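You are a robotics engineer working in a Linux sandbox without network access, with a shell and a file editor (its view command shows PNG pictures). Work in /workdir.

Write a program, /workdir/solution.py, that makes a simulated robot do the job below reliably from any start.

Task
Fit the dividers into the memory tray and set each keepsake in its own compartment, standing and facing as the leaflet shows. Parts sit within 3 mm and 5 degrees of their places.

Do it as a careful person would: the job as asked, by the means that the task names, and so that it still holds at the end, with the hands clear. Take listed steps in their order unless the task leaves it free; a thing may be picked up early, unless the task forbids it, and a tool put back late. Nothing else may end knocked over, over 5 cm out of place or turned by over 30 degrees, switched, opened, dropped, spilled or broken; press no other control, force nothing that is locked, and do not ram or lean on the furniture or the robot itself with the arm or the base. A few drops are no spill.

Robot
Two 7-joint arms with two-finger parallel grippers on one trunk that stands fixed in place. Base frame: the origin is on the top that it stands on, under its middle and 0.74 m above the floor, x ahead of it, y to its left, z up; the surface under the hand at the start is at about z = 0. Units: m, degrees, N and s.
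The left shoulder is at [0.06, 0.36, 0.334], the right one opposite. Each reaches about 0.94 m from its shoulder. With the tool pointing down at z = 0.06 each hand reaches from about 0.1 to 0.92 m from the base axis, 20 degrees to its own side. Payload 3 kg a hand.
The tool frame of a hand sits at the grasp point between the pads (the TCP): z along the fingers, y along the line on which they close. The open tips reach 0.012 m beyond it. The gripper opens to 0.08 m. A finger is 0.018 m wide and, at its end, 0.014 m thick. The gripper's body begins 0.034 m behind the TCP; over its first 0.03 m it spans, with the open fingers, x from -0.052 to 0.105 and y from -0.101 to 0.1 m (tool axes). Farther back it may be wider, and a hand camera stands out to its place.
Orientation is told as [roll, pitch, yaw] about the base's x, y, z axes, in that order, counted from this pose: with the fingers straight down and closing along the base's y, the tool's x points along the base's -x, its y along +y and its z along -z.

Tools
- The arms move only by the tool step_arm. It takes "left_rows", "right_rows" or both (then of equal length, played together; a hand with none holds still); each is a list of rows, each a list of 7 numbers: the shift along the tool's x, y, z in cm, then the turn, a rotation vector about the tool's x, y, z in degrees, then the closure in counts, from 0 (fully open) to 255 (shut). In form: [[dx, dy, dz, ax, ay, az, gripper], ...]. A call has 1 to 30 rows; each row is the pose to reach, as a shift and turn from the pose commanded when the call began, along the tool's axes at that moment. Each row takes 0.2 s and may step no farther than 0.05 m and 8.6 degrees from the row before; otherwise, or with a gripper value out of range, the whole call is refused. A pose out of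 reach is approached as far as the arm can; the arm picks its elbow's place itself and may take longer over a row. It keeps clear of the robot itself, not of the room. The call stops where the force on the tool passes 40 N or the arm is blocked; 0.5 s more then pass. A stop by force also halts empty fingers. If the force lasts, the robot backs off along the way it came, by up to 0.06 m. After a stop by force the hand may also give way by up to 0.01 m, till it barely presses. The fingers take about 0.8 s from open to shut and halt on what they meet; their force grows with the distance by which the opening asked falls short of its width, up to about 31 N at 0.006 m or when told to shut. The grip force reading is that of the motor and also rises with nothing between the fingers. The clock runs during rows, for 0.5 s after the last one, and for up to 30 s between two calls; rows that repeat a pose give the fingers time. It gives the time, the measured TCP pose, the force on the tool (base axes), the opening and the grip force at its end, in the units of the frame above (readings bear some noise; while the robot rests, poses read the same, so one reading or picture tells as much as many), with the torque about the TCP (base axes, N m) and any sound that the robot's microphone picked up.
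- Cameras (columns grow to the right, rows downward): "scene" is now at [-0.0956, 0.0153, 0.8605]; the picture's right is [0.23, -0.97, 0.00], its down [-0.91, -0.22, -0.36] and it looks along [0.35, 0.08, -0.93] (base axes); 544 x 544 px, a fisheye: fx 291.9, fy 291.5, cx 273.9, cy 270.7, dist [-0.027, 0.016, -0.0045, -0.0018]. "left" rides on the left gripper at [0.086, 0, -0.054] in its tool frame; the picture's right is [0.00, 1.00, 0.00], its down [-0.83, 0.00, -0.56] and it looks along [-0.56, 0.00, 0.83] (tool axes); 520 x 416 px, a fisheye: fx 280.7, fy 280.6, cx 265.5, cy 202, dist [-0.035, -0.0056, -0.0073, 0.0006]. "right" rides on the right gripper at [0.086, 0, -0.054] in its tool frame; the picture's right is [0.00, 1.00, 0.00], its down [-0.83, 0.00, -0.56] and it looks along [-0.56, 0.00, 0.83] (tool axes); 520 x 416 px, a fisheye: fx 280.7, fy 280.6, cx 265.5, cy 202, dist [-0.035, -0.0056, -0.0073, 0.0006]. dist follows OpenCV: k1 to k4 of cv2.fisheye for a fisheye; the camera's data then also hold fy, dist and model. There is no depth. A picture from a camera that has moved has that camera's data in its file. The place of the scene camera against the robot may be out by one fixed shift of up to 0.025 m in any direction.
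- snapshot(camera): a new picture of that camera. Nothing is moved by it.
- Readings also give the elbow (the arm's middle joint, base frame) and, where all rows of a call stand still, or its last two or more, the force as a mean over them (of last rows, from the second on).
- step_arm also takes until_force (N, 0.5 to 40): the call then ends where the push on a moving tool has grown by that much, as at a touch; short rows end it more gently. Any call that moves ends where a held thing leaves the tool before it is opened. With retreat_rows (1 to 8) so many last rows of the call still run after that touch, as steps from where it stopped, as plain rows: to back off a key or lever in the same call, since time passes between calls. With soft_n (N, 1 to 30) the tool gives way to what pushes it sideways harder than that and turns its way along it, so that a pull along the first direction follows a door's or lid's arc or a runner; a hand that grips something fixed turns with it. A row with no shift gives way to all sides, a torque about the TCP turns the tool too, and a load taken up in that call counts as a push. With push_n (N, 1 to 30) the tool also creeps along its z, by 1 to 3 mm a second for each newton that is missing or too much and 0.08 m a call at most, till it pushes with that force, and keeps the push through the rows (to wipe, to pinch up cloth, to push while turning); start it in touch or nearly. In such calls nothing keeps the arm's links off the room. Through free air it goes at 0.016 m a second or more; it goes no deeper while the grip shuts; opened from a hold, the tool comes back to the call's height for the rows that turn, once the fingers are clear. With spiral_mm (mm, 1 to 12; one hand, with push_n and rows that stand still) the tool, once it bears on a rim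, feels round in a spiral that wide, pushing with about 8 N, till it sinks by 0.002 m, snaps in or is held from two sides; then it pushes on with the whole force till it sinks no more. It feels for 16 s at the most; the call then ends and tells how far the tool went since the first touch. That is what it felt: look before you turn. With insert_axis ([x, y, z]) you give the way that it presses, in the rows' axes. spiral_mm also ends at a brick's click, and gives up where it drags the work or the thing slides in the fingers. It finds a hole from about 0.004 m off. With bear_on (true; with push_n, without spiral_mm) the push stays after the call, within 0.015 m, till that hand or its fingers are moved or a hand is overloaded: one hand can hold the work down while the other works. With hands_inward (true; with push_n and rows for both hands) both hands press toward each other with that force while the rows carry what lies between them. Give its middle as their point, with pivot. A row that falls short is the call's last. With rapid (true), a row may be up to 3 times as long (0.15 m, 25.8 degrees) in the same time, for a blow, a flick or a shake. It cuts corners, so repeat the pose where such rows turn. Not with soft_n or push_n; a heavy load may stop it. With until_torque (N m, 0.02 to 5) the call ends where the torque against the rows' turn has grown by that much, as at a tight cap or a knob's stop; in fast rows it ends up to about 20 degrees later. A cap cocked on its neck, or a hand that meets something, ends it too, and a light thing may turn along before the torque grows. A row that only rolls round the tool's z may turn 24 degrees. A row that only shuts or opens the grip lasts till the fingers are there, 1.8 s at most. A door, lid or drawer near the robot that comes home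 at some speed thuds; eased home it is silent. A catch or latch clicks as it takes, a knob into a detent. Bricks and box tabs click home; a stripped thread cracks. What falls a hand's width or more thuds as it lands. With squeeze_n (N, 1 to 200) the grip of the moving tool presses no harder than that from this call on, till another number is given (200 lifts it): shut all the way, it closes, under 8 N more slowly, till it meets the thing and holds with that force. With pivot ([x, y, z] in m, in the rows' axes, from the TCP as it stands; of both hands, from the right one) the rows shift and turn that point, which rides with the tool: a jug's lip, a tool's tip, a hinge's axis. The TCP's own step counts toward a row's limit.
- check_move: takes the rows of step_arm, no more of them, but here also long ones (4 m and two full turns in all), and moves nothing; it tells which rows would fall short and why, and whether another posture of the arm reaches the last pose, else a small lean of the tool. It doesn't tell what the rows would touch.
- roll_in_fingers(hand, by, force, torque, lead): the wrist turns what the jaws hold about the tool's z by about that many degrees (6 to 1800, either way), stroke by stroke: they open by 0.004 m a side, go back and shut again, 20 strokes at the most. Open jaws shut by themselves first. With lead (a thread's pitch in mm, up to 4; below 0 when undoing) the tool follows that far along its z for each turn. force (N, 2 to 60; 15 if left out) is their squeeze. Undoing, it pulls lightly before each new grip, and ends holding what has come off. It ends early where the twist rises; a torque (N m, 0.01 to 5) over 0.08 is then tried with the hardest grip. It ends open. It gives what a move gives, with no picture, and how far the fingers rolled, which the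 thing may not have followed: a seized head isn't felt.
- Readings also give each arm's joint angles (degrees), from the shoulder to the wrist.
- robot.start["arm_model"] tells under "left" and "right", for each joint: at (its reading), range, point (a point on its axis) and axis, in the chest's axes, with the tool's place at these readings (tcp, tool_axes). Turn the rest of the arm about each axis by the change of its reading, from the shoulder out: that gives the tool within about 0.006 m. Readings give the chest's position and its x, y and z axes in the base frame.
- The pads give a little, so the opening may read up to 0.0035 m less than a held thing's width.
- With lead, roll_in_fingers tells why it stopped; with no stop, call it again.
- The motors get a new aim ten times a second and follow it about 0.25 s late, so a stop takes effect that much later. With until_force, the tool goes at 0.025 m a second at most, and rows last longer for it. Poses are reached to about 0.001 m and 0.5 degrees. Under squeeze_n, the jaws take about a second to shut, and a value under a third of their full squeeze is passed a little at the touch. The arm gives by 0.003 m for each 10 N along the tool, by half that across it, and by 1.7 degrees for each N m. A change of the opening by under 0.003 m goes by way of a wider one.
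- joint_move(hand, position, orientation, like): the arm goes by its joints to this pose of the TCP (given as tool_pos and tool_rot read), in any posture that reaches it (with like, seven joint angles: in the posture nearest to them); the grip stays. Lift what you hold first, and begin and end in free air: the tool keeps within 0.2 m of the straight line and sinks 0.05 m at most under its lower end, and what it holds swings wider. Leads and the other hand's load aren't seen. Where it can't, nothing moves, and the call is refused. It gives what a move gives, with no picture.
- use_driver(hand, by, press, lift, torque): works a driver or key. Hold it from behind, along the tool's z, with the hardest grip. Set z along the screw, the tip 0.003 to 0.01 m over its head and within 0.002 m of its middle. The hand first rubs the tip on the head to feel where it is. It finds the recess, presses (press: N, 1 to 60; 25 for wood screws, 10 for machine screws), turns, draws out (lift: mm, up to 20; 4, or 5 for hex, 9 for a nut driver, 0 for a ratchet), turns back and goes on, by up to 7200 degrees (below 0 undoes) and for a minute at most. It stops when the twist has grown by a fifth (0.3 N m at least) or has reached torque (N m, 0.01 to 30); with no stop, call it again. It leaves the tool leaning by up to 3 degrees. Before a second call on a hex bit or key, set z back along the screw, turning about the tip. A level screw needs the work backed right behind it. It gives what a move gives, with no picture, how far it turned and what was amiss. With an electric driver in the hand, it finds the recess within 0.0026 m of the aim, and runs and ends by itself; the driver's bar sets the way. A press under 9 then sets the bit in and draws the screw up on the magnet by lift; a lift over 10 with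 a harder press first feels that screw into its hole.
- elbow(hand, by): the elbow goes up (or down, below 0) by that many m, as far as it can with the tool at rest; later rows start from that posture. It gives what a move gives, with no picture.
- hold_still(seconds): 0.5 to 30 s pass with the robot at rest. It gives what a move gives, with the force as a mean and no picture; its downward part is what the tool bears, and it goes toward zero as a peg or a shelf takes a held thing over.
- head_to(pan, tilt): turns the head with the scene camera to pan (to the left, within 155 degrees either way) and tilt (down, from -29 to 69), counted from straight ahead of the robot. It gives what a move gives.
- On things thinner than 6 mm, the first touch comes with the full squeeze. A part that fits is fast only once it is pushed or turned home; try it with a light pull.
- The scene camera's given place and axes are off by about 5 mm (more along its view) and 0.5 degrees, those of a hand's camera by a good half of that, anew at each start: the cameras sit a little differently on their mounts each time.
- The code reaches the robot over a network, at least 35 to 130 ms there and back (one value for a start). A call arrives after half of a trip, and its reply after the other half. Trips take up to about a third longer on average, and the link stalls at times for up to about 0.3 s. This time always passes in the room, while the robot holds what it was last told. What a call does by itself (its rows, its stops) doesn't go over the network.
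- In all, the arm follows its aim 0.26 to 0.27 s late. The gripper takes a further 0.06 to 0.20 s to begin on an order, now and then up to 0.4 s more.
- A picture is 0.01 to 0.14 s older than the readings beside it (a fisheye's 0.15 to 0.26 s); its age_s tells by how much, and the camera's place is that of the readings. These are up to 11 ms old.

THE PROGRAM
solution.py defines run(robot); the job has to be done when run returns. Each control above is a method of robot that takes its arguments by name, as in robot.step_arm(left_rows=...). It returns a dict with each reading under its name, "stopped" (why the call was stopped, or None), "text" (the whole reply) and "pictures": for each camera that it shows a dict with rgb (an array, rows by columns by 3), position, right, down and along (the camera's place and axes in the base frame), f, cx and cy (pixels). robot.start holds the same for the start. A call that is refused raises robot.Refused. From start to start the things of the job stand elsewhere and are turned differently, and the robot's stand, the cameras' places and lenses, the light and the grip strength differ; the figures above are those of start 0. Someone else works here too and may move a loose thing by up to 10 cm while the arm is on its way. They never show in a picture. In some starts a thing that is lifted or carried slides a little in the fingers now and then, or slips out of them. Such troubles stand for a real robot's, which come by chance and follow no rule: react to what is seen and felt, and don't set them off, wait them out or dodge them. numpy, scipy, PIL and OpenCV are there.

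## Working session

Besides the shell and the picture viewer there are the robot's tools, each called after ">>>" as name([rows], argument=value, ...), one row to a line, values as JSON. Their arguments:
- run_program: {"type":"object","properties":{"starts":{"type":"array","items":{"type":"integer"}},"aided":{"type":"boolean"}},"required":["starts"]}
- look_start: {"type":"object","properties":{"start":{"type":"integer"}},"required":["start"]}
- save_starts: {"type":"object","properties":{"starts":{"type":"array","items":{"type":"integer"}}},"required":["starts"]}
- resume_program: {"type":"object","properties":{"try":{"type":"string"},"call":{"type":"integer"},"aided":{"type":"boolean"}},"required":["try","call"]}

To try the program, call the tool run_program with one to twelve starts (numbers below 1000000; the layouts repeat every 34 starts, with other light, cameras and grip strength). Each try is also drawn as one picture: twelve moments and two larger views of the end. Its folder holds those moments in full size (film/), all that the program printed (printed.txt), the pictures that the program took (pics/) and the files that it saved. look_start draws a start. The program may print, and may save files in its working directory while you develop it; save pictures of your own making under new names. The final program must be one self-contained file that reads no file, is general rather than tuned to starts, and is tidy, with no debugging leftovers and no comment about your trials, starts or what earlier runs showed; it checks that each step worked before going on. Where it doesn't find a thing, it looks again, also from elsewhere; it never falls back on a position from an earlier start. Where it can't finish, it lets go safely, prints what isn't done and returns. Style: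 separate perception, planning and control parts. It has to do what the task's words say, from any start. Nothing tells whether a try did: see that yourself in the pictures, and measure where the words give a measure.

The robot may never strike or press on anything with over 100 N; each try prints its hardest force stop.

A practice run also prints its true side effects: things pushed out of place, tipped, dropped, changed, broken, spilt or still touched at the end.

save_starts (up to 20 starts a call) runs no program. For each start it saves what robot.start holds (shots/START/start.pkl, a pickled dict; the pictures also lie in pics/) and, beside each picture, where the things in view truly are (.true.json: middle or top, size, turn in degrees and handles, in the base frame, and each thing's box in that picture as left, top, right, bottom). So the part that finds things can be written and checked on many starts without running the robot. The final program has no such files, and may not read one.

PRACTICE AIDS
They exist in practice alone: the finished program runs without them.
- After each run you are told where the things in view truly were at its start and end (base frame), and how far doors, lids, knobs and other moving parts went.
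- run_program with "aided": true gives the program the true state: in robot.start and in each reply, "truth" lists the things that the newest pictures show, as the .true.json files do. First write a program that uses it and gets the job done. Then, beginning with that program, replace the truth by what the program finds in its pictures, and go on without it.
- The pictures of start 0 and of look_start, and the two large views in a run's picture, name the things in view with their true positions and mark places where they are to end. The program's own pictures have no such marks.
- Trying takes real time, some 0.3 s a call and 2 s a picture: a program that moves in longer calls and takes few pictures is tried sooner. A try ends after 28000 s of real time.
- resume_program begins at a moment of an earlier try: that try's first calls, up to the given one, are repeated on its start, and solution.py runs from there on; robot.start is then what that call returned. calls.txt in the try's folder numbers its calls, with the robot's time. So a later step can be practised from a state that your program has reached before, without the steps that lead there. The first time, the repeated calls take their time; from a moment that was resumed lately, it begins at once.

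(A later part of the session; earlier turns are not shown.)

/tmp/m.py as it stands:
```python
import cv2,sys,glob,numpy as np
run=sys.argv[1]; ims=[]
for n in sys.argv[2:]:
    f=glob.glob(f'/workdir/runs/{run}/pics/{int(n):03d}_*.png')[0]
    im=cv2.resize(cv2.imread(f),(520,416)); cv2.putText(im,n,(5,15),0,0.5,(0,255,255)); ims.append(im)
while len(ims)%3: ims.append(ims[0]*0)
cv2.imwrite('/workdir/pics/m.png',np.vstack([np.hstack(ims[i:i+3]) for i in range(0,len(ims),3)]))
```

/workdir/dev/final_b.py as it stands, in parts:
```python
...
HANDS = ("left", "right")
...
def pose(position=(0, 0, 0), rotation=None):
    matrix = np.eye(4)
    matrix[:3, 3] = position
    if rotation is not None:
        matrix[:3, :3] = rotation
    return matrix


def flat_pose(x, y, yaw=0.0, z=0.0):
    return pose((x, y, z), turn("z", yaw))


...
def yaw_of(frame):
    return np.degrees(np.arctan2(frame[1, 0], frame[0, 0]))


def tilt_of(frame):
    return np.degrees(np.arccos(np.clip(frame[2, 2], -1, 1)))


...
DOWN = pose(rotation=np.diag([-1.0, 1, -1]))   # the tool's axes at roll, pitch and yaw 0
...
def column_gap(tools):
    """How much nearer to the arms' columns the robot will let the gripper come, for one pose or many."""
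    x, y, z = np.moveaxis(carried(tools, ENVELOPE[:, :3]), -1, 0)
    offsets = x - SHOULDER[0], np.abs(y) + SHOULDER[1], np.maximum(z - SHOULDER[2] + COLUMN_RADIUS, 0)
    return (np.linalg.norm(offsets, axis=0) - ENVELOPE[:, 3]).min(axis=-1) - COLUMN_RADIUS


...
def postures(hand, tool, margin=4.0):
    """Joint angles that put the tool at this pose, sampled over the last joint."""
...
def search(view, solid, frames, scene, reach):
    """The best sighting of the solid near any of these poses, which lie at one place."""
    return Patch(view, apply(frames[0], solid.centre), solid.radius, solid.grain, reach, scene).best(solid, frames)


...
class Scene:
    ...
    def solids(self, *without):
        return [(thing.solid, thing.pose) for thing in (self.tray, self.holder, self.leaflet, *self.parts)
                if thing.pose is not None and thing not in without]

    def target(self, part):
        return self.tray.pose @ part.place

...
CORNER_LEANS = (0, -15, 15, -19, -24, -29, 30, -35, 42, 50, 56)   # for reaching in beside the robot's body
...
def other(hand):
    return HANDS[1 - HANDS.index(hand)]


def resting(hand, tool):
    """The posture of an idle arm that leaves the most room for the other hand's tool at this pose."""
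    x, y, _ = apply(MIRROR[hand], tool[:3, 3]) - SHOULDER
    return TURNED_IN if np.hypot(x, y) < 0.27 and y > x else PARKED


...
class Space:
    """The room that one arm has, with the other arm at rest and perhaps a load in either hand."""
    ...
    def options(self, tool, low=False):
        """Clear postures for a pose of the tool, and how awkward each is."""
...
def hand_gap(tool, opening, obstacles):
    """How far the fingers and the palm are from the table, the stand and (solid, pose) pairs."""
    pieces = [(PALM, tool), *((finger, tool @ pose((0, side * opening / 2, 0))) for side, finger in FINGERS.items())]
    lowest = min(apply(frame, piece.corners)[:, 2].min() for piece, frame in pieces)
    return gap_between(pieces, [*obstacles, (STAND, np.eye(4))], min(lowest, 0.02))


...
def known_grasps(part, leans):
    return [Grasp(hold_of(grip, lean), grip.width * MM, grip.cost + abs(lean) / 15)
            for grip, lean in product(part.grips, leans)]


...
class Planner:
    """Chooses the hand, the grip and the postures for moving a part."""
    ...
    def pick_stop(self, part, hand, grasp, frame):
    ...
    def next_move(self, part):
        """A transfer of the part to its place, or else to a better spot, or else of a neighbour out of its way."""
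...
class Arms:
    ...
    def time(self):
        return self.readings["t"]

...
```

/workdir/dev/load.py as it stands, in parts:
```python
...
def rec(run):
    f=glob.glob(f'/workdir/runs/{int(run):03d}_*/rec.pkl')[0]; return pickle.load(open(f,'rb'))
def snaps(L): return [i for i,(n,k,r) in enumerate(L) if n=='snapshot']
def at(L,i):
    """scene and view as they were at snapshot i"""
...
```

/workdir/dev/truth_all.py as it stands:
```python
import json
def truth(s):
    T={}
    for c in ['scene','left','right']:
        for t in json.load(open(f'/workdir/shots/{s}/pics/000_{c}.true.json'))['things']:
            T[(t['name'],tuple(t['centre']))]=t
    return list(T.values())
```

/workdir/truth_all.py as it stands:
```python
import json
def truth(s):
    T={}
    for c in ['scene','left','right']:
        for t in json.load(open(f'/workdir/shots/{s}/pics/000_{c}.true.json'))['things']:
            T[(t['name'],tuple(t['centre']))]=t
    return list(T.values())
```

>>> run_program(starts=[412,413,414,415,416,417,418,419,420,421,422,423])

```text
start 412: the program ran to its end; ended at 1026 s after 705 calls; force stops 0; side effects: none; picture: runs/040_start412/film.png
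truly, at the start (base frame, m): memory tray middle [0.373, 0.211, 0.017], turned 172.0 degrees; long divider middle [0.364, 0.569, 0.018], turned -70.0 degrees; long divider middle [0.403, 0.584, 0.018], turned -70.0 degrees; short divider middle [0.245, 0.526, 0.018], turned -70.0 degrees; short divider middle [0.285, 0.54, 0.018], turned -70.0 degrees; short divider middle [0.324, 0.555, 0.018], turned -70.0 degrees; beach photo block middle [0.32, -0.205, 0.009], turned -130.0 degrees; yellow star middle [0.157, -0.022, 0.008], turned -142.0 degrees; toy lighthouse middle [0.36, -0.137, 0.023], turned 101.0 degrees; toy boat middle [0.287, -0.072, 0.015], turned -32.0 degrees; brass compass middle [0.088, -0.214, 0.008], turned -66.0 degrees; heart keepsake middle [0.471, 0.03, 0.008], turned 41.0 degrees; toy beach hut middle [0.227, 0.029, 0.017], turned 163.0 degrees; sand bottle middle [0.332, -0.007, 0.021], turned -105.0 degrees; sunset photo block middle [0.146, 0.177, 0.009], turned 81.0 degrees; toy pail middle [0.157, -0.195, 0.014], turned 155.0 degrees
truly, at the end (base frame, m): memory tray middle [0.375, 0.212, 0.017], turned 172.0 degrees; long divider middle [0.379, 0.243, 0.022], turned 172.0 degrees; long divider middle [0.37, 0.182, 0.022], turned 172.0 degrees; short divider middle [0.436, 0.204, 0.022], turned -98.0 degrees; short divider middle [0.375, 0.212, 0.022], turned -98.0 degrees; short divider middle [0.314, 0.221, 0.022], turned 82.0 degrees; beach photo block middle [0.457, 0.138, 0.018], turned 172.0 degrees; yellow star middle [0.336, 0.153, 0.018], turned 171.0 degrees; toy lighthouse middle [0.275, 0.164, 0.033], turned 159.0 degrees; toy boat middle [0.466, 0.199, 0.025], turned -8.0 degrees; brass compass middle [0.405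, 0.208, 0.018], turned -97.0 degrees; heart keepsake middle [0.345, 0.216, 0.018], turned 172.0 degrees; toy beach hut middle [0.282, 0.226, 0.026], turned 172.0 degrees; sand bottle middle [0.475, 0.261, 0.03], turned -113.0 degrees; sunset photo block middle [0.416, 0.27, 0.018], turned 172.0 degrees; toy pail middle [0.352, 0.277, 0.023], turned 101.0 degrees
short divider: it slipped out of the fingers
heart: it isn't where it was
All parts are in their places.

start 413: the program ran to its end; ended at 1057 s after 787 calls; force stops 0; side effects: none; picture: runs/040_start413/film.png
truly, at the start (base frame, m): memory tray middle [0.357, 0.218, 0.017], turned -90.0 degrees; long divider middle [0.45, 0.51, 0.018], turned -91.0 degrees; long divider middle [0.492, 0.509, 0.018], turned -91.0 degrees; short divider middle [0.324, 0.513, 0.018], turned -91.0 degrees; short divider middle [0.366, 0.512, 0.018], turned -91.0 degrees; short divider middle [0.408, 0.511, 0.018], turned -91.0 degrees; beach photo block middle [0.611, 0.024, 0.009], turned 55.0 degrees; yellow star middle [0.457, -0.191, 0.008], turned 61.0 degrees; toy lighthouse middle [0.308, 0.033, 0.023], turned 87.0 degrees; toy boat middle [0.535, 0.003, 0.015], turned 118.0 degrees; brass compass middle [0.232, 0.04, 0.008], turned 38.0 degrees; heart keepsake middle [0.174, 0.313, 0.008], turned -99.0 degrees; toy beach hut middle [0.503, 0.155, 0.017], turned -50.0 degrees; sand bottle middle [0.459, 0.023, 0.021], turned 8.0 degrees; sunset photo block middle [0.021, -0.101, 0.009], turned -141.0 degrees; toy pail middle [0.371, -0.079, 0.014], turned 150.0 degrees
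truly, at the end (base frame, m): memory tray middle [0.356, 0.218, 0.017], turned -90.0 degrees; long divider middle [0.387, 0.218, 0.022], turned -90.0 degrees; long divider middle [0.325, 0.218, 0.022], turned 90.0 degrees; short divider middle [0.356, 0.28, 0.022], turned 180.0 degrees; short divider middle [0.356, 0.218, 0.022], turned 180.0 degrees; short divider middle [0.356, 0.156, 0.022], turned -180.0 degrees; beach photo block middle [0.418, 0.31, 0.018], turned -90.0 degrees; yellow star middle [0.417, 0.188, 0.018], turned 53.0 degrees; toy lighthouse middle [0.418, 0.125, 0.033], turned 87.0 degrees; toy boat middle [0.356, 0.312, 0.025], turned 88.0 degrees; brass compass middle [0.356, 0.249, 0.018], turned 90.0 degrees; heart keepsake middle [0.356, 0.187, 0.018], turned -91.0 degrees; toy beach hut middle [0.355, 0.126, 0.026], turned 90.0 degrees; sand bottle middle [0.294, 0.312, 0.03], turned 53.0 degrees; sunset photo block middle [0.294, 0.249, 0.018], turned -90.0 degrees; toy pail middle [0.294, 0.187, 0.023], turned 150.0 degrees
compass: it lies otherwise than was thought
heart: the fingers didn't get round it
beach hut: it isn't where it was
All parts are in their places.

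start 414: the program ran to its end; ended at 938 s after 658 calls; force stops 0; side effects: none; picture: runs/040_start414/film.png
truly, at the start (base frame, m): memory tray middle [0.275, 0.2, 0.017], turned -106.0 degrees; long divider middle [0.301, 0.552, 0.018], turned -73.0 degrees; long divider middle [0.341, 0.564, 0.018], turned -73.0 degrees; short divider middle [0.18, 0.516, 0.018], turned -73.0 degrees; short divider middle [0.221, 0.528, 0.018], turned -73.0 degrees; short divider middle [0.261, 0.54, 0.018], turned -73.0 degrees; beach photo block middle [0.332, -0.127, 0.009], turned 27.0 degrees; yellow star middle [0.53, 0.007, 0.008], turned 93.0 degrees; toy lighthouse middle [0.529, 0.288, 0.023], turned -116.0 degrees; toy boat middle [0.295, -0.042, 0.015], turned 77.0 degrees; brass compass middle [0.481, -0.06, 0.008], turned -160.0 degrees; heart keepsake middle [0.385, -0.238, 0.008], turned 32.0 degrees; toy beach hut middle [0.377, 0.395, 0.017], turned -90.0 degrees; sand bottle middle [0.183, -0.097, 0.021], turned 49.0 degrees; sunset photo block middle [0.212, -0.003, 0.009], turned 141.0 degrees; toy pail middle [0.254, -0.153, 0.014], turned -48.0 degrees
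truly, at the end (base frame, m): memory tray middle [0.275, 0.199, 0.017], turned -106.0 degrees; long divider middle [0.245, 0.208, 0.022], turned 74.0 degrees; long divider middle [0.305, 0.191, 0.022], turned 74.0 degrees; short divider middle [0.292, 0.259, 0.022], turned 164.0 degrees; short divider middle [0.275, 0.199, 0.022], turned 164.0 degrees; short divider middle [0.258, 0.14, 0.022], turned 164.0 degrees; beach photo block middle [0.361, 0.272, 0.018], turned -107.0 degrees; yellow star middle [0.324, 0.151, 0.018], turned 110.0 degrees; toy lighthouse middle [0.309, 0.092, 0.033], turned -156.0 degrees; toy boat middle [0.3, 0.289, 0.025], turned 73.0 degrees; brass compass middle [0.284, 0.23, 0.018], turned -106.0 degrees; heart keepsake middle [0.268, 0.17, 0.018], turned -106.0 degrees; toy beach hut middle [0.249, 0.11, 0.026], turned 74.0 degrees; sand bottle middle [0.24, 0.306, 0.03], turned -126.0 degrees; sunset photo block middle [0.224, 0.246, 0.018], turned -106.0 degrees; toy pail middle [0.207, 0.186, 0.023], turned -149.0 degrees
All parts are in their places.

start 415: the program ran to its end; ended at 882 s after 633 calls; force stops 0; side effects: none; picture: runs/040_start415/film.png
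truly, at the start (base frame, m): memory tray middle [0.305, 0.181, 0.017], turned -177.0 degrees; long divider middle [0.4, 0.52, 0.018], turned -67.0 degrees; long divider middle [0.439, 0.536, 0.018], turned -67.0 degrees; short divider middle [0.284, 0.471, 0.018], turned -67.0 degrees; short divider middle [0.322, 0.487, 0.018], turned -67.0 degrees; short divider middle [0.361, 0.503, 0.018], turned -67.0 degrees; beach photo block middle [0.292, -0.337, 0.009], turned 120.0 degrees; yellow star middle [0.405, -0.023, 0.008], turned -91.0 degrees; toy lighthouse middle [0.379, -0.294, 0.023], turned -149.0 degrees; toy boat middle [0.532, 0.028, 0.015], turned -148.0 degrees; brass compass middle [0.532, 0.144, 0.008], turned -122.0 degrees; heart keepsake middle [0.262, 0.014, 0.008], turned 37.0 degrees; toy beach hut middle [0.475, -0.131, 0.017], turned -122.0 degrees; sand bottle middle [0.246, -0.047, 0.021], turned 99.0 degrees; sunset photo block middle [0.181, -0.019, 0.009], turned -36.0 degrees; toy pail middle [0.221, -0.183, 0.014], turned 177.0 degrees
truly, at the end (base frame, m): memory tray middle [0.307, 0.183, 0.017], turned -176.0 degrees; long divider middle [0.309, 0.152, 0.022], turned 3.0 degrees; long divider middle [0.305, 0.214, 0.022], turned -177.0 degrees; short divider middle [0.369, 0.186, 0.022], turned -87.0 degrees; short divider middle [0.307, 0.183, 0.022], turned -86.0 degrees; short divider middle [0.245, 0.179, 0.022], turned 94.0 degrees; beach photo block middle [0.404, 0.126, 0.018], turned -177.0 degrees; yellow star middle [0.281, 0.12, 0.018], turned -33.0 degrees; toy lighthouse middle [0.217, 0.115, 0.033], turned -169.0 degrees; toy boat middle [0.399, 0.188, 0.025], turned -174.0 degrees; brass compass middle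 [0.338, 0.184, 0.018], turned -86.0 degrees; heart keepsake middle [0.275, 0.18, 0.018], turned -176.0 degrees; toy beach hut middle [0.213, 0.177, 0.026], turned 3.0 degrees; sand bottle middle [0.396, 0.251, 0.03], turned 124.0 degrees; sunset photo block middle [0.333, 0.247, 0.018], turned -177.0 degrees; toy pail middle [0.272, 0.244, 0.023], turned 139.0 degrees
sunset photo: it lies otherwise than was thought
All parts are in their places.

start 416: the program ran to its end; ended at 905 s after 660 calls; force stops 0; side effects: none; picture: runs/040_start416/film.png
truly, at the start (base frame, m): memory tray middle [0.41, 0.034, 0.017], turned 177.0 degrees; long divider middle [0.485, 0.318, 0.018], turned -102.0 degrees; long divider middle [0.526, 0.309, 0.018], turned -102.0 degrees; short divider middle [0.362, 0.344, 0.018], turned -102.0 degrees; short divider middle [0.403, 0.335, 0.018], turned -102.0 degrees; short divider middle [0.444, 0.327, 0.018], turned -102.0 degrees; beach photo block middle [0.356, -0.14, 0.009], turned 94.0 degrees; yellow star middle [0.269, 0.204, 0.008], turned 76.0 degrees; toy lighthouse middle [0.278, -0.144, 0.023], turned -144.0 degrees; toy boat middle [0.509, -0.278, 0.015], turned -89.0 degrees; brass compass middle [0.411, -0.259, 0.008], turned -24.0 degrees; heart keepsake middle [0.093, -0.094, 0.008], turned -133.0 degrees; toy beach hut middle [0.47, -0.397, 0.017], turned -50.0 degrees; sand bottle middle [0.216, -0.232, 0.021], turned 3.0 degrees; sunset photo block middle [0.006, -0.136, 0.009], turned 113.0 degrees; toy pail middle [0.422, -0.191, 0.014], turned -127.0 degrees
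truly, at the end (base frame, m): memory tray middle [0.412, 0.036, 0.017], turned 178.0 degrees; long divider middle [0.412, 0.066, 0.022], turned 178.0 degrees; long divider middle [0.41, 0.005, 0.022], turned 178.0 degrees; short divider middle [0.473, 0.033, 0.022], turned -92.0 degrees; short divider middle [0.411, 0.036, 0.022], turned -92.0 degrees; short divider middle [0.349, 0.038, 0.022], turned -92.0 degrees; beach photo block middle [0.503, -0.031, 0.018], turned 178.0 degrees; yellow star middle [0.377, -0.023, 0.018], turned 34.0 degrees; toy lighthouse middle [0.316, -0.024, 0.033], turned -101.0 degrees; toy boat middle [0.505, 0.032, 0.025], turned -3.0 degrees; brass compass middle [0.443, 0.034, 0.018], turned -2.0 degrees; heart keepsake middle [0.38, 0.036, 0.018], turned 177.0 degrees; toy beach hut middle [0.319, 0.039, 0.026], turned -3.0 degrees; sand bottle middle [0.507, 0.094, 0.03], turned 1.0 degrees; sunset photo block middle [0.444, 0.097, 0.018], turned 177.0 degrees; toy pail middle [0.382, 0.099, 0.023], turned -83.0 degrees
star: it isn't where it was
sunset photo: it lies otherwise than was thought
All parts are in their places.

start 417: the program ran to its end; ended at 1101 s after 756 calls; force stops 0; side effects: none; picture: runs/040_start417/film.png
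truly, at the start (base frame, m): memory tray middle [0.252, 0.117, 0.017], turned -161.0 degrees; long divider middle [0.395, 0.412, 0.018], turned -94.0 degrees; long divider middle [0.437, 0.409, 0.018], turned -94.0 degrees; short divider middle [0.269, 0.421, 0.018], turned -94.0 degrees; short divider middle [0.311, 0.418, 0.018], turned -94.0 degrees; short divider middle [0.353, 0.415, 0.018], turned -94.0 degrees; beach photo block middle [0.102, -0.209, 0.009], turned 172.0 degrees; yellow star middle [0.499, -0.219, 0.008], turned 18.0 degrees; toy lighthouse middle [0.084, -0.095, 0.023], turned 154.0 degrees; toy boat middle [0.326, -0.184, 0.015], turned 53.0 degrees; brass compass middle [0.469, -0.095, 0.008], turned -148.0 degrees; heart keepsake middle [0.232, -0.133, 0.008], turned -90.0 degrees; toy beach hut middle [0.398, -0.097, 0.017], turned 38.0 degrees; sand bottle middle [0.426, -0.296, 0.021], turned -176.0 degrees; sunset photo block middle [0.297, -0.076, 0.009], turned 90.0 degrees; toy pail middle [0.514, -0.021, 0.014], turned 160.0 degrees
truly, at the end (base frame, m): memory tray middle [0.252, 0.119, 0.017], turned -161.0 degrees; long divider middle [0.262, 0.089, 0.022], turned 19.0 degrees; long divider middle [0.242, 0.148, 0.022], turned 19.0 degrees; short divider middle [0.311, 0.139, 0.022], turned 109.0 degrees; short divider middle [0.252, 0.119, 0.022], turned -71.0 degrees; short divider middle [0.194, 0.098, 0.022], turned -71.0 degrees; beach photo block middle [0.36, 0.089, 0.018], turned -161.0 degrees; yellow star middle [0.241, 0.051, 0.018], turned 55.0 degrees; toy lighthouse middle [0.185, 0.03, 0.033], turned -177.0 degrees; toy boat middle [0.34, 0.148, 0.025], turned 18.0 degrees; brass compass middle [0.281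, 0.13, 0.018], turned -71.0 degrees; heart keepsake middle [0.222, 0.109, 0.018], turned -159.0 degrees; toy beach hut middle [0.164, 0.089, 0.026], turned 21.0 degrees; sand bottle middle [0.321, 0.209, 0.03], turned -112.0 degrees; sunset photo block middle [0.261, 0.188, 0.018], turned -161.0 degrees; toy pail middle [0.203, 0.167, 0.023], turned -115.0 degrees
long divider: it slipped out of the fingers
long divider: it slipped out of the fingers
compass: it slipped out of the fingers
All parts are in their places.

start 418: the program ran to its end; ended at 1023 s after 710 calls; force stops 0; side effects: none; picture: runs/040_start418/film.png
truly, at the start (base frame, m): memory tray middle [0.336, -0.09, 0.017], turned -90.0 degrees; long divider middle [0.25, 0.204, 0.018], turned -62.0 degrees; long divider middle [0.287, 0.223, 0.018], turned -62.0 degrees; short divider middle [0.138, 0.145, 0.018], turned -62.0 degrees; short divider middle [0.176, 0.164, 0.018], turned -62.0 degrees; short divider middle [0.213, 0.184, 0.018], turned -62.0 degrees; beach photo block middle [0.14, -0.203, 0.009], turned -163.0 degrees; yellow star middle [0.178, -0.339, 0.008], turned -100.0 degrees; toy lighthouse middle [0.508, -0.011, 0.023], turned 90.0 degrees; toy boat middle [0.337, -0.459, 0.015], turned -133.0 degrees; brass compass middle [0.223, -0.44, 0.008], turned -170.0 degrees; heart keepsake middle [0.296, -0.273, 0.008], turned 7.0 degrees; toy beach hut middle [0.496, -0.262, 0.017], turned 101.0 degrees; sand bottle middle [0.501, -0.131, 0.021], turned -74.0 degrees; sunset photo block middle [0.407, -0.391, 0.009], turned 95.0 degrees; toy pail middle [0.339, -0.551, 0.014], turned -32.0 degrees
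truly, at the end (base frame, m): memory tray middle [0.337, -0.091, 0.017], turned -90.0 degrees; long divider middle [0.306, -0.091, 0.022], turned -90.0 degrees; long divider middle [0.368, -0.091, 0.022], turned -90.0 degrees; short divider middle [0.337, -0.029, 0.022], turned 0.0 degrees; short divider middle [0.337, -0.091, 0.022], turned 0.0 degrees; short divider middle [0.337, -0.153, 0.022], turned 0.0 degrees; beach photo block middle [0.399, 0.002, 0.018], turned -90.0 degrees; yellow star middle [0.402, -0.123, 0.018], turned -90.0 degrees; toy lighthouse middle [0.398, -0.185, 0.033], turned 51.0 degrees; toy boat middle [0.337, 0.001, 0.025], turned 88.0 degrees; brass compass middle [0.336, -0.06, 0.018], turned 180.0 degrees; heart keepsake middle [0.337, -0.123, 0.018], turned -90.0 degrees; toy beach hut middle [0.338, -0.184, 0.026], turned 90.0 degrees; sand bottle middle [0.275, 0.002, 0.03], turned -98.0 degrees; sunset photo block middle [0.274, -0.061, 0.018], turned -90.0 degrees; toy pail middle [0.274, -0.123, 0.023], turned 24.0 degrees
All parts are in their places.

start 419: the program ran to its end; ended at 1038 s after 736 calls; force stops 0; side effects: none; picture: runs/040_start419/film.png
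truly, at the start (base frame, m): memory tray middle [0.326, 0.191, 0.017], turned -82.0 degrees; long divider middle [0.467, 0.506, 0.018], turned -73.0 degrees; long divider middle [0.508, 0.518, 0.018], turned -73.0 degrees; short divider middle [0.347, 0.47, 0.018], turned -73.0 degrees; short divider middle [0.387, 0.482, 0.018], turned -73.0 degrees; short divider middle [0.427, 0.494, 0.018], turned -73.0 degrees; beach photo block middle [0.369, -0.11, 0.009], turned -34.0 degrees; yellow star middle [0.527, 0.16, 0.008], turned 61.0 degrees; toy lighthouse middle [0.488, 0.299, 0.023], turned 112.0 degrees; toy boat middle [0.522, -0.148, 0.015], turned -54.0 degrees; brass compass middle [0.422, -0.028, 0.008], turned 35.0 degrees; heart keepsake middle [0.156, 0.214, 0.008], turned -151.0 degrees; toy beach hut middle [0.221, -0.263, 0.017], turned 172.0 degrees; sand bottle middle [0.055, 0.131, 0.021], turned 35.0 degrees; sunset photo block middle [0.084, 0.0, 0.009], turned -173.0 degrees; toy pail middle [0.268, -0.01, 0.014], turned 36.0 degrees
truly, at the end (base frame, m): memory tray middle [0.326, 0.19, 0.017], turned -82.0 degrees; long divider middle [0.296, 0.186, 0.022], turned -82.0 degrees; long divider middle [0.357, 0.195, 0.022], turned -82.0 degrees; short divider middle [0.317, 0.252, 0.022], turned 8.0 degrees; short divider middle [0.336, 0.129, 0.022], turned -172.0 degrees; short divider middle [0.326, 0.19, 0.022], turned -172.0 degrees; beach photo block middle [0.374, 0.291, 0.018], turned -82.0 degrees; yellow star middle [0.39, 0.169, 0.018], turned 62.0 degrees; toy lighthouse middle [0.402, 0.108, 0.033], turned 124.0 degrees; toy boat middle [0.312, 0.283, 0.025], turned -81.0 degrees; brass compass middle [0.322, 0.222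, 0.018], turned 98.0 degrees; heart keepsake middle [0.165, 0.284, 0.008], turned -177.0 degrees; toy beach hut middle [0.339, 0.097, 0.026], turned -81.0 degrees; sand bottle middle [0.251, 0.273, 0.03], turned -68.0 degrees; sunset photo block middle [0.261, 0.212, 0.018], turned -82.0 degrees; toy pail middle [0.269, 0.15, 0.023], turned 51.0 degrees
heart: the arm can't reach there
heart: it isn't where it was
heart: no hand can get at it
heart: no hand can get at it
Not done: heart

start 420: the program ran to its end; ended at 1027 s after 730 calls; force stops 0; side effects: none; picture: runs/040_start420/film.png
truly, at the start (base frame, m): memory tray middle [0.383, 0.209, 0.017], turned -7.0 degrees; long divider middle [0.358, 0.519, 0.018], turned -110.0 degrees; long divider middle [0.398, 0.505, 0.018], turned -110.0 degrees; short divider middle [0.239, 0.561, 0.018], turned -110.0 degrees; short divider middle [0.279, 0.547, 0.018], turned -110.0 degrees; short divider middle [0.319, 0.533, 0.018], turned -110.0 degrees; beach photo block middle [0.443, -0.143, 0.009], turned 171.0 degrees; yellow star middle [0.16, -0.082, 0.008], turned -78.0 degrees; toy lighthouse middle [0.369, 0.008, 0.023], turned 1.0 degrees; toy boat middle [0.271, -0.168, 0.015], turned 160.0 degrees; brass compass middle [0.19, 0.261, 0.008], turned -42.0 degrees; heart keepsake middle [0.206, 0.033, 0.008], turned -34.0 degrees; toy beach hut middle [0.55, -0.004, 0.017], turned 23.0 degrees; sand bottle middle [0.194, 0.114, 0.021], turned 30.0 degrees; sunset photo block middle [0.367, -0.083, 0.009], turned 177.0 degrees; toy pail middle [0.042, 0.12, 0.014], turned 69.0 degrees
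truly, at the end (base frame, m): memory tray middle [0.381, 0.208, 0.017], turned -7.0 degrees; long divider middle [0.378, 0.178, 0.022], turned 173.0 degrees; long divider middle [0.385, 0.24, 0.022], turned 173.0 degrees; short divider middle [0.32, 0.216, 0.022], turned 83.0 degrees; short divider middle [0.382, 0.209, 0.022], turned -97.0 degrees; short divider middle [0.443, 0.201, 0.022], turned -97.0 degrees; beach photo block middle [0.296, 0.282, 0.018], turned -7.0 degrees; yellow star middle [0.421, 0.265, 0.018], turned -78.0 degrees; toy lighthouse middle [0.482, 0.26, 0.033], turned -5.0 degrees; toy boat middle [0.289, 0.22, 0.025], turned 174.0 degrees; brass compass middle [0.351, 0.212, 0.018], turned -97.0 degrees; heart keepsake middle [0.413, 0.206, 0.018], turned -6.0 degrees; toy beach hut middle [0.472, 0.197, 0.026], turned -7.0 degrees; sand bottle middle [0.282, 0.158, 0.03], turned 21.0 degrees; sunset photo block middle [0.342, 0.151, 0.018], turned -8.0 degrees; toy pail middle [0.405, 0.143, 0.023], turned -28.0 degrees
All parts are in their places.

start 421: the program ran to its end; ended at 1100 s after 791 calls; force stops 0; side effects: none; picture: runs/040_start421/film.png
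truly, at the start (base frame, m): memory tray middle [0.332, 0.168, 0.017], turned -93.0 degrees; long divider middle [0.356, 0.509, 0.018], turned -111.0 degrees; long divider middle [0.395, 0.494, 0.018], turned -111.0 degrees; short divider middle [0.238, 0.555, 0.018], turned -111.0 degrees; short divider middle [0.278, 0.54, 0.018], turned -111.0 degrees; short divider middle [0.317, 0.524, 0.018], turned -111.0 degrees; beach photo block middle [0.459, -0.06, 0.009], turned -147.0 degrees; yellow star middle [0.289, -0.036, 0.008], turned -145.0 degrees; toy lighthouse middle [0.174, -0.01, 0.023], turned -178.0 degrees; toy boat middle [0.189, -0.17, 0.015], turned 98.0 degrees; brass compass middle [0.38, -0.035, 0.008], turned 13.0 degrees; heart keepsake middle [0.497, 0.266, 0.008], turned 148.0 degrees; toy beach hut middle [0.162, 0.238, 0.017], turned -123.0 degrees; sand bottle middle [0.176, 0.056, 0.021], turned 167.0 degrees; sunset photo block middle [0.398, -0.192, 0.009], turned -156.0 degrees; toy pail middle [0.53, -0.095, 0.014], turned 124.0 degrees
truly, at the end (base frame, m): memory tray middle [0.33, 0.17, 0.017], turned -93.0 degrees; long divider middle [0.299, 0.171, 0.022], turned 87.0 degrees; long divider middle [0.361, 0.168, 0.022], turned -94.0 degrees; short divider middle [0.334, 0.232, 0.022], turned 177.0 degrees; short divider middle [0.33, 0.17, 0.022], turned 177.0 degrees; short divider middle [0.326, 0.108, 0.022], turned 177.0 degrees; beach photo block middle [0.397, 0.26, 0.018], turned -94.0 degrees; yellow star middle [0.391, 0.133, 0.018], turned -165.0 degrees; toy lighthouse middle [0.385, 0.073, 0.033], turned -116.0 degrees; toy boat middle [0.336, 0.263, 0.025], turned -93.0 degrees; brass compass middle [0.331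, 0.201, 0.018], turned -4.0 degrees; heart keepsake middle [0.328, 0.139, 0.018], turned -94.0 degrees; toy beach hut middle [0.325, 0.079, 0.026], turned -93.0 degrees; sand bottle middle [0.274, 0.267, 0.03], turned -175.0 degrees; sunset photo block middle [0.27, 0.205, 0.018], turned -96.0 degrees; toy pail middle [0.266, 0.143, 0.023], turned 169.0 degrees
compass: it lies otherwise than was thought
heart: it lies otherwise than was thought
sunset photo: it lies otherwise than was thought
All parts are in their places.

start 422: the program ran to its end; ended at 995 s after 737 calls; force stops 0; side effects: none; picture: runs/040_start422/film.png
truly, at the start (base frame, m): memory tray middle [0.395, 0.119, 0.017], turned -170.0 degrees; long divider middle [0.413, 0.46, 0.018], turned -78.0 degrees; long divider middle [0.454, 0.469, 0.018], turned -78.0 degrees; short divider middle [0.29, 0.433, 0.018], turned -78.0 degrees; short divider middle [0.331, 0.442, 0.018], turned -78.0 degrees; short divider middle [0.372, 0.451, 0.018], turned -78.0 degrees; beach photo block middle [0.211, -0.123, 0.009], turned -97.0 degrees; yellow star middle [0.194, 0.056, 0.008], turned -86.0 degrees; toy lighthouse middle [0.4, -0.251, 0.023], turned 121.0 degrees; toy boat middle [0.106, 0.018, 0.015], turned -93.0 degrees; brass compass middle [0.373, -0.191, 0.008], turned -65.0 degrees; heart keepsake middle [0.063, -0.068, 0.008], turned -159.0 degrees; toy beach hut middle [0.504, -0.139, 0.017], turned 5.0 degrees; sand bottle middle [0.296, -0.07, 0.021], turned -176.0 degrees; sunset photo block middle [0.432, -0.05, 0.009], turned 127.0 degrees; toy pail middle [0.444, -0.347, 0.014], turned 129.0 degrees
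truly, at the end (base frame, m): memory tray middle [0.396, 0.121, 0.017], turned -169.0 degrees; long divider middle [0.402, 0.091, 0.022], turned -169.0 degrees; long divider middle [0.39, 0.151, 0.022], turned -169.0 degrees; short divider middle [0.457, 0.133, 0.022], turned -79.0 degrees; short divider middle [0.396, 0.121, 0.022], turned -79.0 degrees; short divider middle [0.335, 0.109, 0.022], turned -80.0 degrees; beach photo block middle [0.498, 0.077, 0.018], turned -169.0 degrees; yellow star middle [0.378, 0.054, 0.018], turned -170.0 degrees; toy lighthouse middle [0.316, 0.043, 0.033], turned 107.0 degrees; toy boat middle [0.487, 0.138, 0.025], turned 9.0 degrees; brass compass middle [0.427, 0.127, 0.018], turned -80.0 degrees; heart keepsake middle [0.366, 0.116, 0.018], turned -167.0 degrees; toy beach hut middle [0.303, 0.104, 0.026], turned 9.0 degrees; sand bottle middle [0.477, 0.199, 0.03], turned -167.0 degrees; sunset photo block middle [0.415, 0.188, 0.018], turned -170.0 degrees; toy pail middle [0.355, 0.176, 0.023], turned -151.0 degrees
beach photo: it isn't where it was
All parts are in their places.

start 423: the program ran to its end; ended at 1008 s after 730 calls; force stops 0; side effects: none; picture: runs/040_start423/film.png
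truly, at the start (base frame, m): memory tray middle [0.355, 0.216, 0.017], turned -90.0 degrees; long divider middle [0.315, 0.524, 0.018], turned -121.0 degrees; long divider middle [0.351, 0.502, 0.018], turned -121.0 degrees; short divider middle [0.207, 0.588, 0.018], turned -121.0 degrees; short divider middle [0.243, 0.566, 0.018], turned -121.0 degrees; short divider middle [0.279, 0.545, 0.018], turned -121.0 degrees; beach photo block middle [0.225, -0.086, 0.009], turned -34.0 degrees; yellow star middle [0.104, 0.021, 0.008], turned -141.0 degrees; toy lighthouse middle [0.507, 0.065, 0.023], turned 106.0 degrees; toy boat middle [0.087, 0.092, 0.015], turned -65.0 degrees; brass compass middle [0.326, -0.013, 0.008], turned -48.0 degrees; heart keepsake middle [0.28, -0.165, 0.008], turned 61.0 degrees; toy beach hut middle [0.395, -0.059, 0.017], turned 126.0 degrees; sand bottle middle [0.205, 0.059, 0.021], turned -136.0 degrees; sunset photo block middle [0.417, -0.174, 0.009], turned -81.0 degrees; toy pail middle [0.581, 0.044, 0.014], turned -136.0 degrees
truly, at the end (base frame, m): memory tray middle [0.353, 0.217, 0.017], turned -90.0 degrees; long divider middle [0.322, 0.216, 0.022], turned 90.0 degrees; long divider middle [0.384, 0.217, 0.022], turned -90.0 degrees; short divider middle [0.353, 0.278, 0.022], turned -180.0 degrees; short divider middle [0.353, 0.216, 0.022], turned -180.0 degrees; short divider middle [0.354, 0.154, 0.022], turned -180.0 degrees; beach photo block middle [0.414, 0.311, 0.018], turned -89.0 degrees; yellow star middle [0.413, 0.185, 0.018], turned 127.0 degrees; toy lighthouse middle [0.416, 0.124, 0.033], turned 152.0 degrees; toy boat middle [0.352, 0.311, 0.025], turned -89.0 degrees; brass compass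 middle [0.352, 0.248, 0.018], turned 0.0 degrees; heart keepsake middle [0.354, 0.186, 0.018], turned -90.0 degrees; toy beach hut middle [0.352, 0.124, 0.026], turned 90.0 degrees; sand bottle middle [0.29, 0.308, 0.03], turned -70.0 degrees; sunset photo block middle [0.291, 0.248, 0.018], turned -89.0 degrees; toy pail middle [0.292, 0.184, 0.023], turned -46.0 degrees
heart: it slipped out of the fingers
sunset photo: it lies otherwise than was thought
All parts are in their places.
```

```bash
cd /workdir; python dev/chk.py <<'E'
412 375 212 172 379 243 172 370 182 172 436 204 -98 375 212 -98 314 221 82 457 138 172 336 153 171 275 164 159 466 199 -8 405 208 -97 345 216 172 282 226 172 475 261 -113 416 270 172 352 277 101
413 356 218 -90 387 218 -90 325 218 90 356 280 180 356 218 180 356 156 -180 418 310 -90 417 188 53 418 125 87 356 312 88 356 249 90 356 187 -91 355 126 90 294 312 53 294 249 -90 294 187 150
414 275 199 -106 245 208 74 305 191 74 292 259 164 275 199 164 258 140 164 361 272 -107 324 151 110 309 92 -156 300 289 73 284 230 -106 268 170 -106 249 110 74 240 306 -126 224 246 -106 207 186 -149
415 307 183 -176 309 152 3 305 214 -177 369 186 -87 307 183 -86 245 179 94 404 126 -177 281 120 -33 217 115 -169 399 188 -174 338 184 -86 275 180 -176 213 177 3 396 251 124 333 247 -177 272 244 139
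416 412 36 178 412 66 178 410 5 178 473 33 -92 411 36 -92 349 38 -92 503 -31 178 377 -23 34 316 -24 -101 505 32 -3 443 34 -2 380 36 177 319 39 -3 507 94 1 444 97 177 382 99 -83
417 252 119 -161 262 89 19 242 148 19 311 139 109 252 119 -71 194 98 -71 360 89 -161 241 51 55 185 30 -177 340 148 18 281 130 -71 222 109 -159 164 89 21 321 209 -112 261 188 -161 203 167 -115
418 337 -91 -90 306 -91 -90 368 -91 -90 337 -29 0 337 -91 0 337 -153 0 399 2 -90 402 -123 -90 398 -185 51 337 1 88 336 -60 180 337 -123 -90 338 -184 90 275 2 -98 274 -61 -90 274 -123 24
419 326 190 -82 296 186 -82 357 195 -82 317 252 8 336 129 -172 326 190 -172 374 291 -82 390 169 62 402 108 124 312 283 -81 322 222 98 165 284 -177 339 97 -81 251 273 -68 261 212 -82 269 150 51
420 381 208 -7 378 178 173 385 240 173 320 216 83 382 209 -97 443 201 -97 296 282 -7 421 265 -78 482 260 -5 289 220 174 351 212 -97 413 206 -6 472 197 -7 282 158 21 342 151 -8 405 143 -28
421 330 170 -93 299 171 87 361 168 -94 334 232 177 330 170 177 326 108 177 397 260 -94 391 133 -165 385 73 -116 336 263 -93 331 201 -4 328 139 -94 325 79 -93 274 267 -175 270 205 -96 266 143 169
422 396 121 -169 402 91 -169 390 151 -169 457 133 -79 396 121 -79 335 109 -80 498 77 -169 378 54 -170 316 43 107 487 138 9 427 127 -80 366 116 -167 303 104 9 477 199 -167 415 188 -170 355 176 -151
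423 353 217 -90 322 216 90 384 217 -90 353 278 -180 353 216 -180 354 154 -180 414 311 -89 413 185 127 416 124 152 352 311 -89 352 248 0 354 186 -90 352 124 90 290 308 -70 291 248 -89 292 184 -46
E
ls runs/040_start419/pics/*.png | sed 's#.*/##; s#.png##' | tr '\n' ' ' | cut -c500-; sed -n 60,133p src/b_robot.py
```

```text
412 OK  dividers 0.7 mm; worst shift 1.9 (sunset); worst turn 1.0 (compass)
413 OK  dividers 0.0 mm; worst shift 1.4 (hut); worst turn 2.0 (boat)
414 OK  dividers 0.3 mm; worst shift 1.6 (heart); worst turn 1.0 (boat)
415 OK  dividers 0.6 mm; worst shift 1.5 (heart); worst turn 2.6 (boat)
416 OK  dividers 0.8 mm; worst shift 1.7 (beach); worst turn 0.9 (boat)
417 OK  dividers 0.6 mm; worst shift 1.8 (bottle); worst turn 1.9 (hut)
418 OK  dividers 0.0 mm; worst shift 1.5 (star); worst turn 2.0 (boat)
419 BAD dividers 0.7 mm; worst shift 207.3 (heart); worst turn 95.4 (heart)
420 OK  dividers 0.8 mm; worst shift 1.8 (star); worst turn 1.1 (sunset)
421 OK  dividers 0.6 mm; worst shift 2.1 (hut); worst turn 2.7 (sunset)
422 OK  dividers 0.4 mm; worst shift 1.9 (hut); worst turn 2.0 (heart)
423 OK  dividers 0.8 mm; worst shift 1.6 (boat); worst turn 0.7 (beach)
mean {'beach': 1.0, 'star': 0.9, 'light': 0.9, 'boat': 0.9, 'compass': 0.8, 'heart': 18.2, 'hut': 1.3, 'bottle': 0.9, 'sunset': 0.8, 'pail': 0.8}
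ight 385_right 391_right 394_right 397_right 403_right 406_right 413_right 418_right 421_right 426_right 432_right 435_right 438_right 447_right 450_right 453_right 458_right 463_right 466_right 469_right 477_right 480_right 483_right 488_right 493_right 496_right 499_right 505_right 510_right 515_right 518_right 522_right 529_left 532_left 537_left 543_left 546_left 549_left 556_left 563_right 566_right 571_right 576_right 579_right 582_right 590_right 597_right 600_right 605_right 616_right 619_right 622_right 631_right 634_right 637_right 642_right 646_right 649_right 652_right 660_right 664_right 688_right 691_right 696_right 703_right 706_right 709_right 715_right 718_right 721_right 726_right 731_right 734_right 737_right 743_right 746_right 747_right 751_right 754_right 761_right 764_right 767_right 770_right 773_right 776_right 780_right 783_right 786_right 789_right 
    q = np.moveaxis(np.asarray(joints, float), -1, 0)
    upper = turn("z", q[0]) @ turn("y", q[1]) @ turn("z", q[2])
    fore = upper @ turn("y", q[3])
    rolled = fore @ turn("z", q[4])
    bent = rolled @ turn("y", q[5])
    elbow = SHOULDER + upper @ UPPER_ARM
    wrist = elbow + fore @ FOREARM
    links = [(np.eye(3), SHOULDER), (turn("z", q[0]), SHOULDER), (upper, SHOULDER), (fore, elbow),
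             (rolled, wrist), (bent, wrist), (bent @ turn("z", q[6]), wrist + bent @ WRIST_TO_TCP)]
    frames = np.tile(np.eye(4), (len(links), *q.shape[1:], 1, 1))
    for frame, (axes, origin) in zip(frames, links):
        frame[..., :3, :3], frame[..., :3, 3] = axes, origin
    return MIRROR[hand] @ frames @ MIRROR[hand]


def tool_at(hand, joints):
    return link_frames(hand, joints)[-1]


def carried(frames, points):
    """The points, given in each of the frames, in the base frame."""
    return points @ np.swapaxes(frames[..., :3, :3], -1, -2) + frames[..., None, :3, 3]


def ball_centres(frames):
    return np.concatenate([carried(frame, balls[:, :3]) for frame, balls in zip(frames, LINK_BALLS)], axis=-2)


def apart(hand, one, another):
    """The most that any bit of an arm is apart in two postures."""
    return np.linalg.norm(np.subtract(*ball_centres(link_frames(hand, [one, another]))), axis=1).max()


def body_balls(joints, looking=None):
    """Centres and radii of balls that cover both arms, but for the hand that is looking."""
    return np.vstack([np.column_stack([ball_centres(link_frames(hand, joints[hand])), BALL_RADIUS + 0.012])
                      [(BALL_LINK < 5) | (hand != looking)] for hand in HANDS])


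def column_gap(tools):
    """How much nearer to the arms' columns the robot will let the gripper come, for one pose or many."""
    x, y, z = np.moveaxis(carried(tools, ENVELOPE[:, :3]), -1, 0)
    offsets = x - SHOULDER[0], np.abs(y) + SHOULDER[1], np.maximum(z - SHOULDER[2] + COLUMN_RADIUS, 0)
    return (np.linalg.norm(offsets, axis=0) - ENVELOPE[:, 3]).min(axis=-1) - COLUMN_RADIUS


def wrist_gap(joints):
    """How far the wrist is from the singular postures (below 0) that the robot won't pass by its joints."""
    return 0.02 * (np.hypot((np.abs(joints[..., 4]) - 92) / 38, (joints[..., 5] + 11) / 16) - 1)


def postures(hand, tool, margin=4.0):
    """Joint angles that put the tool at this pose, sampled over the last joint."""
    tool = MIRROR[hand] @ tool @ MIRROR[hand]
    q7, branch = np.array(list(product(np.arange(JOINT_LOW[6], JOINT_HIGH[6], 2.0), (-1, 1)))).T
    bent = tool[:3, :3] @ turn("z", -q7)
    wrist = tool[:3, 3] - SHOULDER - bent @ WRIST_TO_TCP
    upper, fore = np.linalg.norm([UPPER_ARM, FOREARM], axis=1)
    straight = np.arctan2(UPPER_ARM[0], UPPER_ARM[2]) - np.arctan2(FOREARM[0], FOREARM[2])
    with np.errstate(invalid="ignore"):
        q4 = np.degrees(straight + np.arccos(((wrist ** 2).sum(axis=1) - upper ** 2 - fore ** 2)
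                                             / (2 * upper * fore)))
        from_fore = turn("y", -q4) @ UPPER_ARM + FOREARM
        from_bent = np.einsum("nji,nj->ni", bent, wrist)
        spread = np.arccos(from_fore[:, 2] / np.hypot(from_bent[:, 0], from_bent[:, 2]))
    q6 = wrap(np.degrees(branch * spread - np.arctan2(from_bent[:, 0], from_bent[:, 2])) - 90) + 90
    unrolled = np.einsum("nij,nj->ni", turn("y", q6), from_bent)
    q5 = wrap(np.degrees(np.arctan2(0, from_fore[:, 0]) - np.arctan2(unrolled[:, 1], unrolled[:, 0])))
    arm = bent @ turn("y", -q6) @ turn("z", -q5) @ turn("y", -q4)
    q1, q3 = np.degrees(np.arctan2([arm[:, 1, 2], arm[:, 2, 1]], [arm[:, 0, 2], -arm[:, 2, 0]]))
    q2 = np.degrees(np.arccos(np.clip(arm[:, 2, 2], -1, 1)))
    joints = np.vstack([np.column_stack([*shoulder, q4, q5, q6, q7])
                        for shoulder in ((q1, q2, q3), (wrap(q1 + 180), -q2, wrap(q3 + 180)))])
    return joints[np.all((joints > JOINT_LOW + margin) & (joints < JOINT_HIGH - margin), axis=1)]
```

View /workdir/runs/040_start419/film.png

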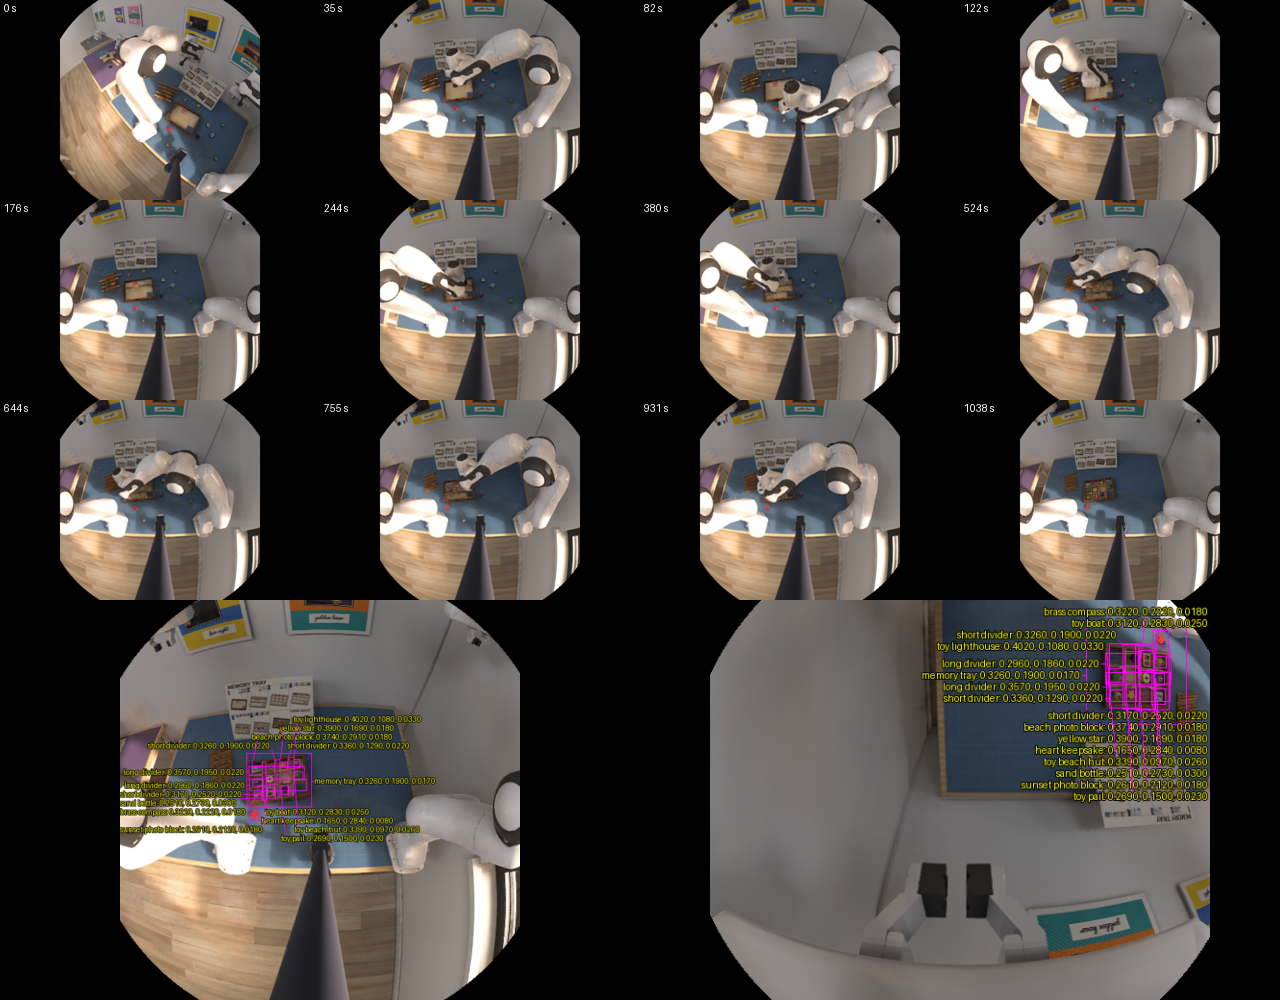

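```bash
cd /workdir/dev; export OMP_NUM_THREADS=1 OPENBLAS_NUM_THREADS=1; ls -d ../runs/*/rec.pkl | python -c "
import sys,re
for l in sys.stdin:
    s=int(re.search(r'start(\d+)',l).group(1))
    if s%34==419%34: print(l.strip())"; cat > t_corner.py <<'E'
from load import *
import re
f=[f for f in sorted(glob.glob('/workdir/runs/*/rec.pkl')) if int(re.search(r'start(\d+)',f).group(1))%34==419%34][-1]
L=pickle.load(open(f,'rb')); i=snaps(L)[-1]; sc,v=at(L,i); pl=Planner(sc)
sc.tray.pose=flat_pose(.326,.19,-82)
for p in sc.parts: p.pose=sc.target(p); p.fitted=True
part=sc.parts[10]; part.fitted=False; part.pose=flat_pose(.165,.284,-177)
if __name__=='__main__':
    t=time.time(); m=pl.next_move(part); print(m and (m.cost,m.hand,m.final,m.hold),time.time()-t)
    for g in known_grasps(part,CORNER_LEANS):
        tool=part.pose@g.hold
        cg=column_gap(tool); hg=hand_gap(tool,g.width,sc.solids(part))
        if cg>-0.01 and hg>0: print(round(yaw_of(tool)),round(tilt_of(tool@DOWN)),tool[:3,2].round(2),round(cg*1000),round(hg*1000),[ (len(postures(h,tool)),len(Space(sc,h,resting(other(h),tool)).options(tool,low=True)[0]),bool(pl.pick_stop(part,h,g,part.pose))) for h in HANDS])
E
python t_corner.py; python /tmp/m.py 040_start419 483 488 493 496 499 505 510 515 518 522 529 532
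```

```text
../runs/027_start113/rec.pkl
../runs/028_start147/rec.pkl
../runs/033_start215/rec.pkl
../runs/035_start317/rec.pkl
None 2.5949530601501465
-38 19 [-0.26  0.2  -0.95] -6 3 [(89, 0, False), (74, 0, False)]
3 19 [-0.33 -0.02 -0.95] -10 2 [(87, 0, False), (61, 0, False)]
-87 29 [-0.03  0.48 -0.87] -9 0 [(54, 0, False), (211, 0, False)]
```

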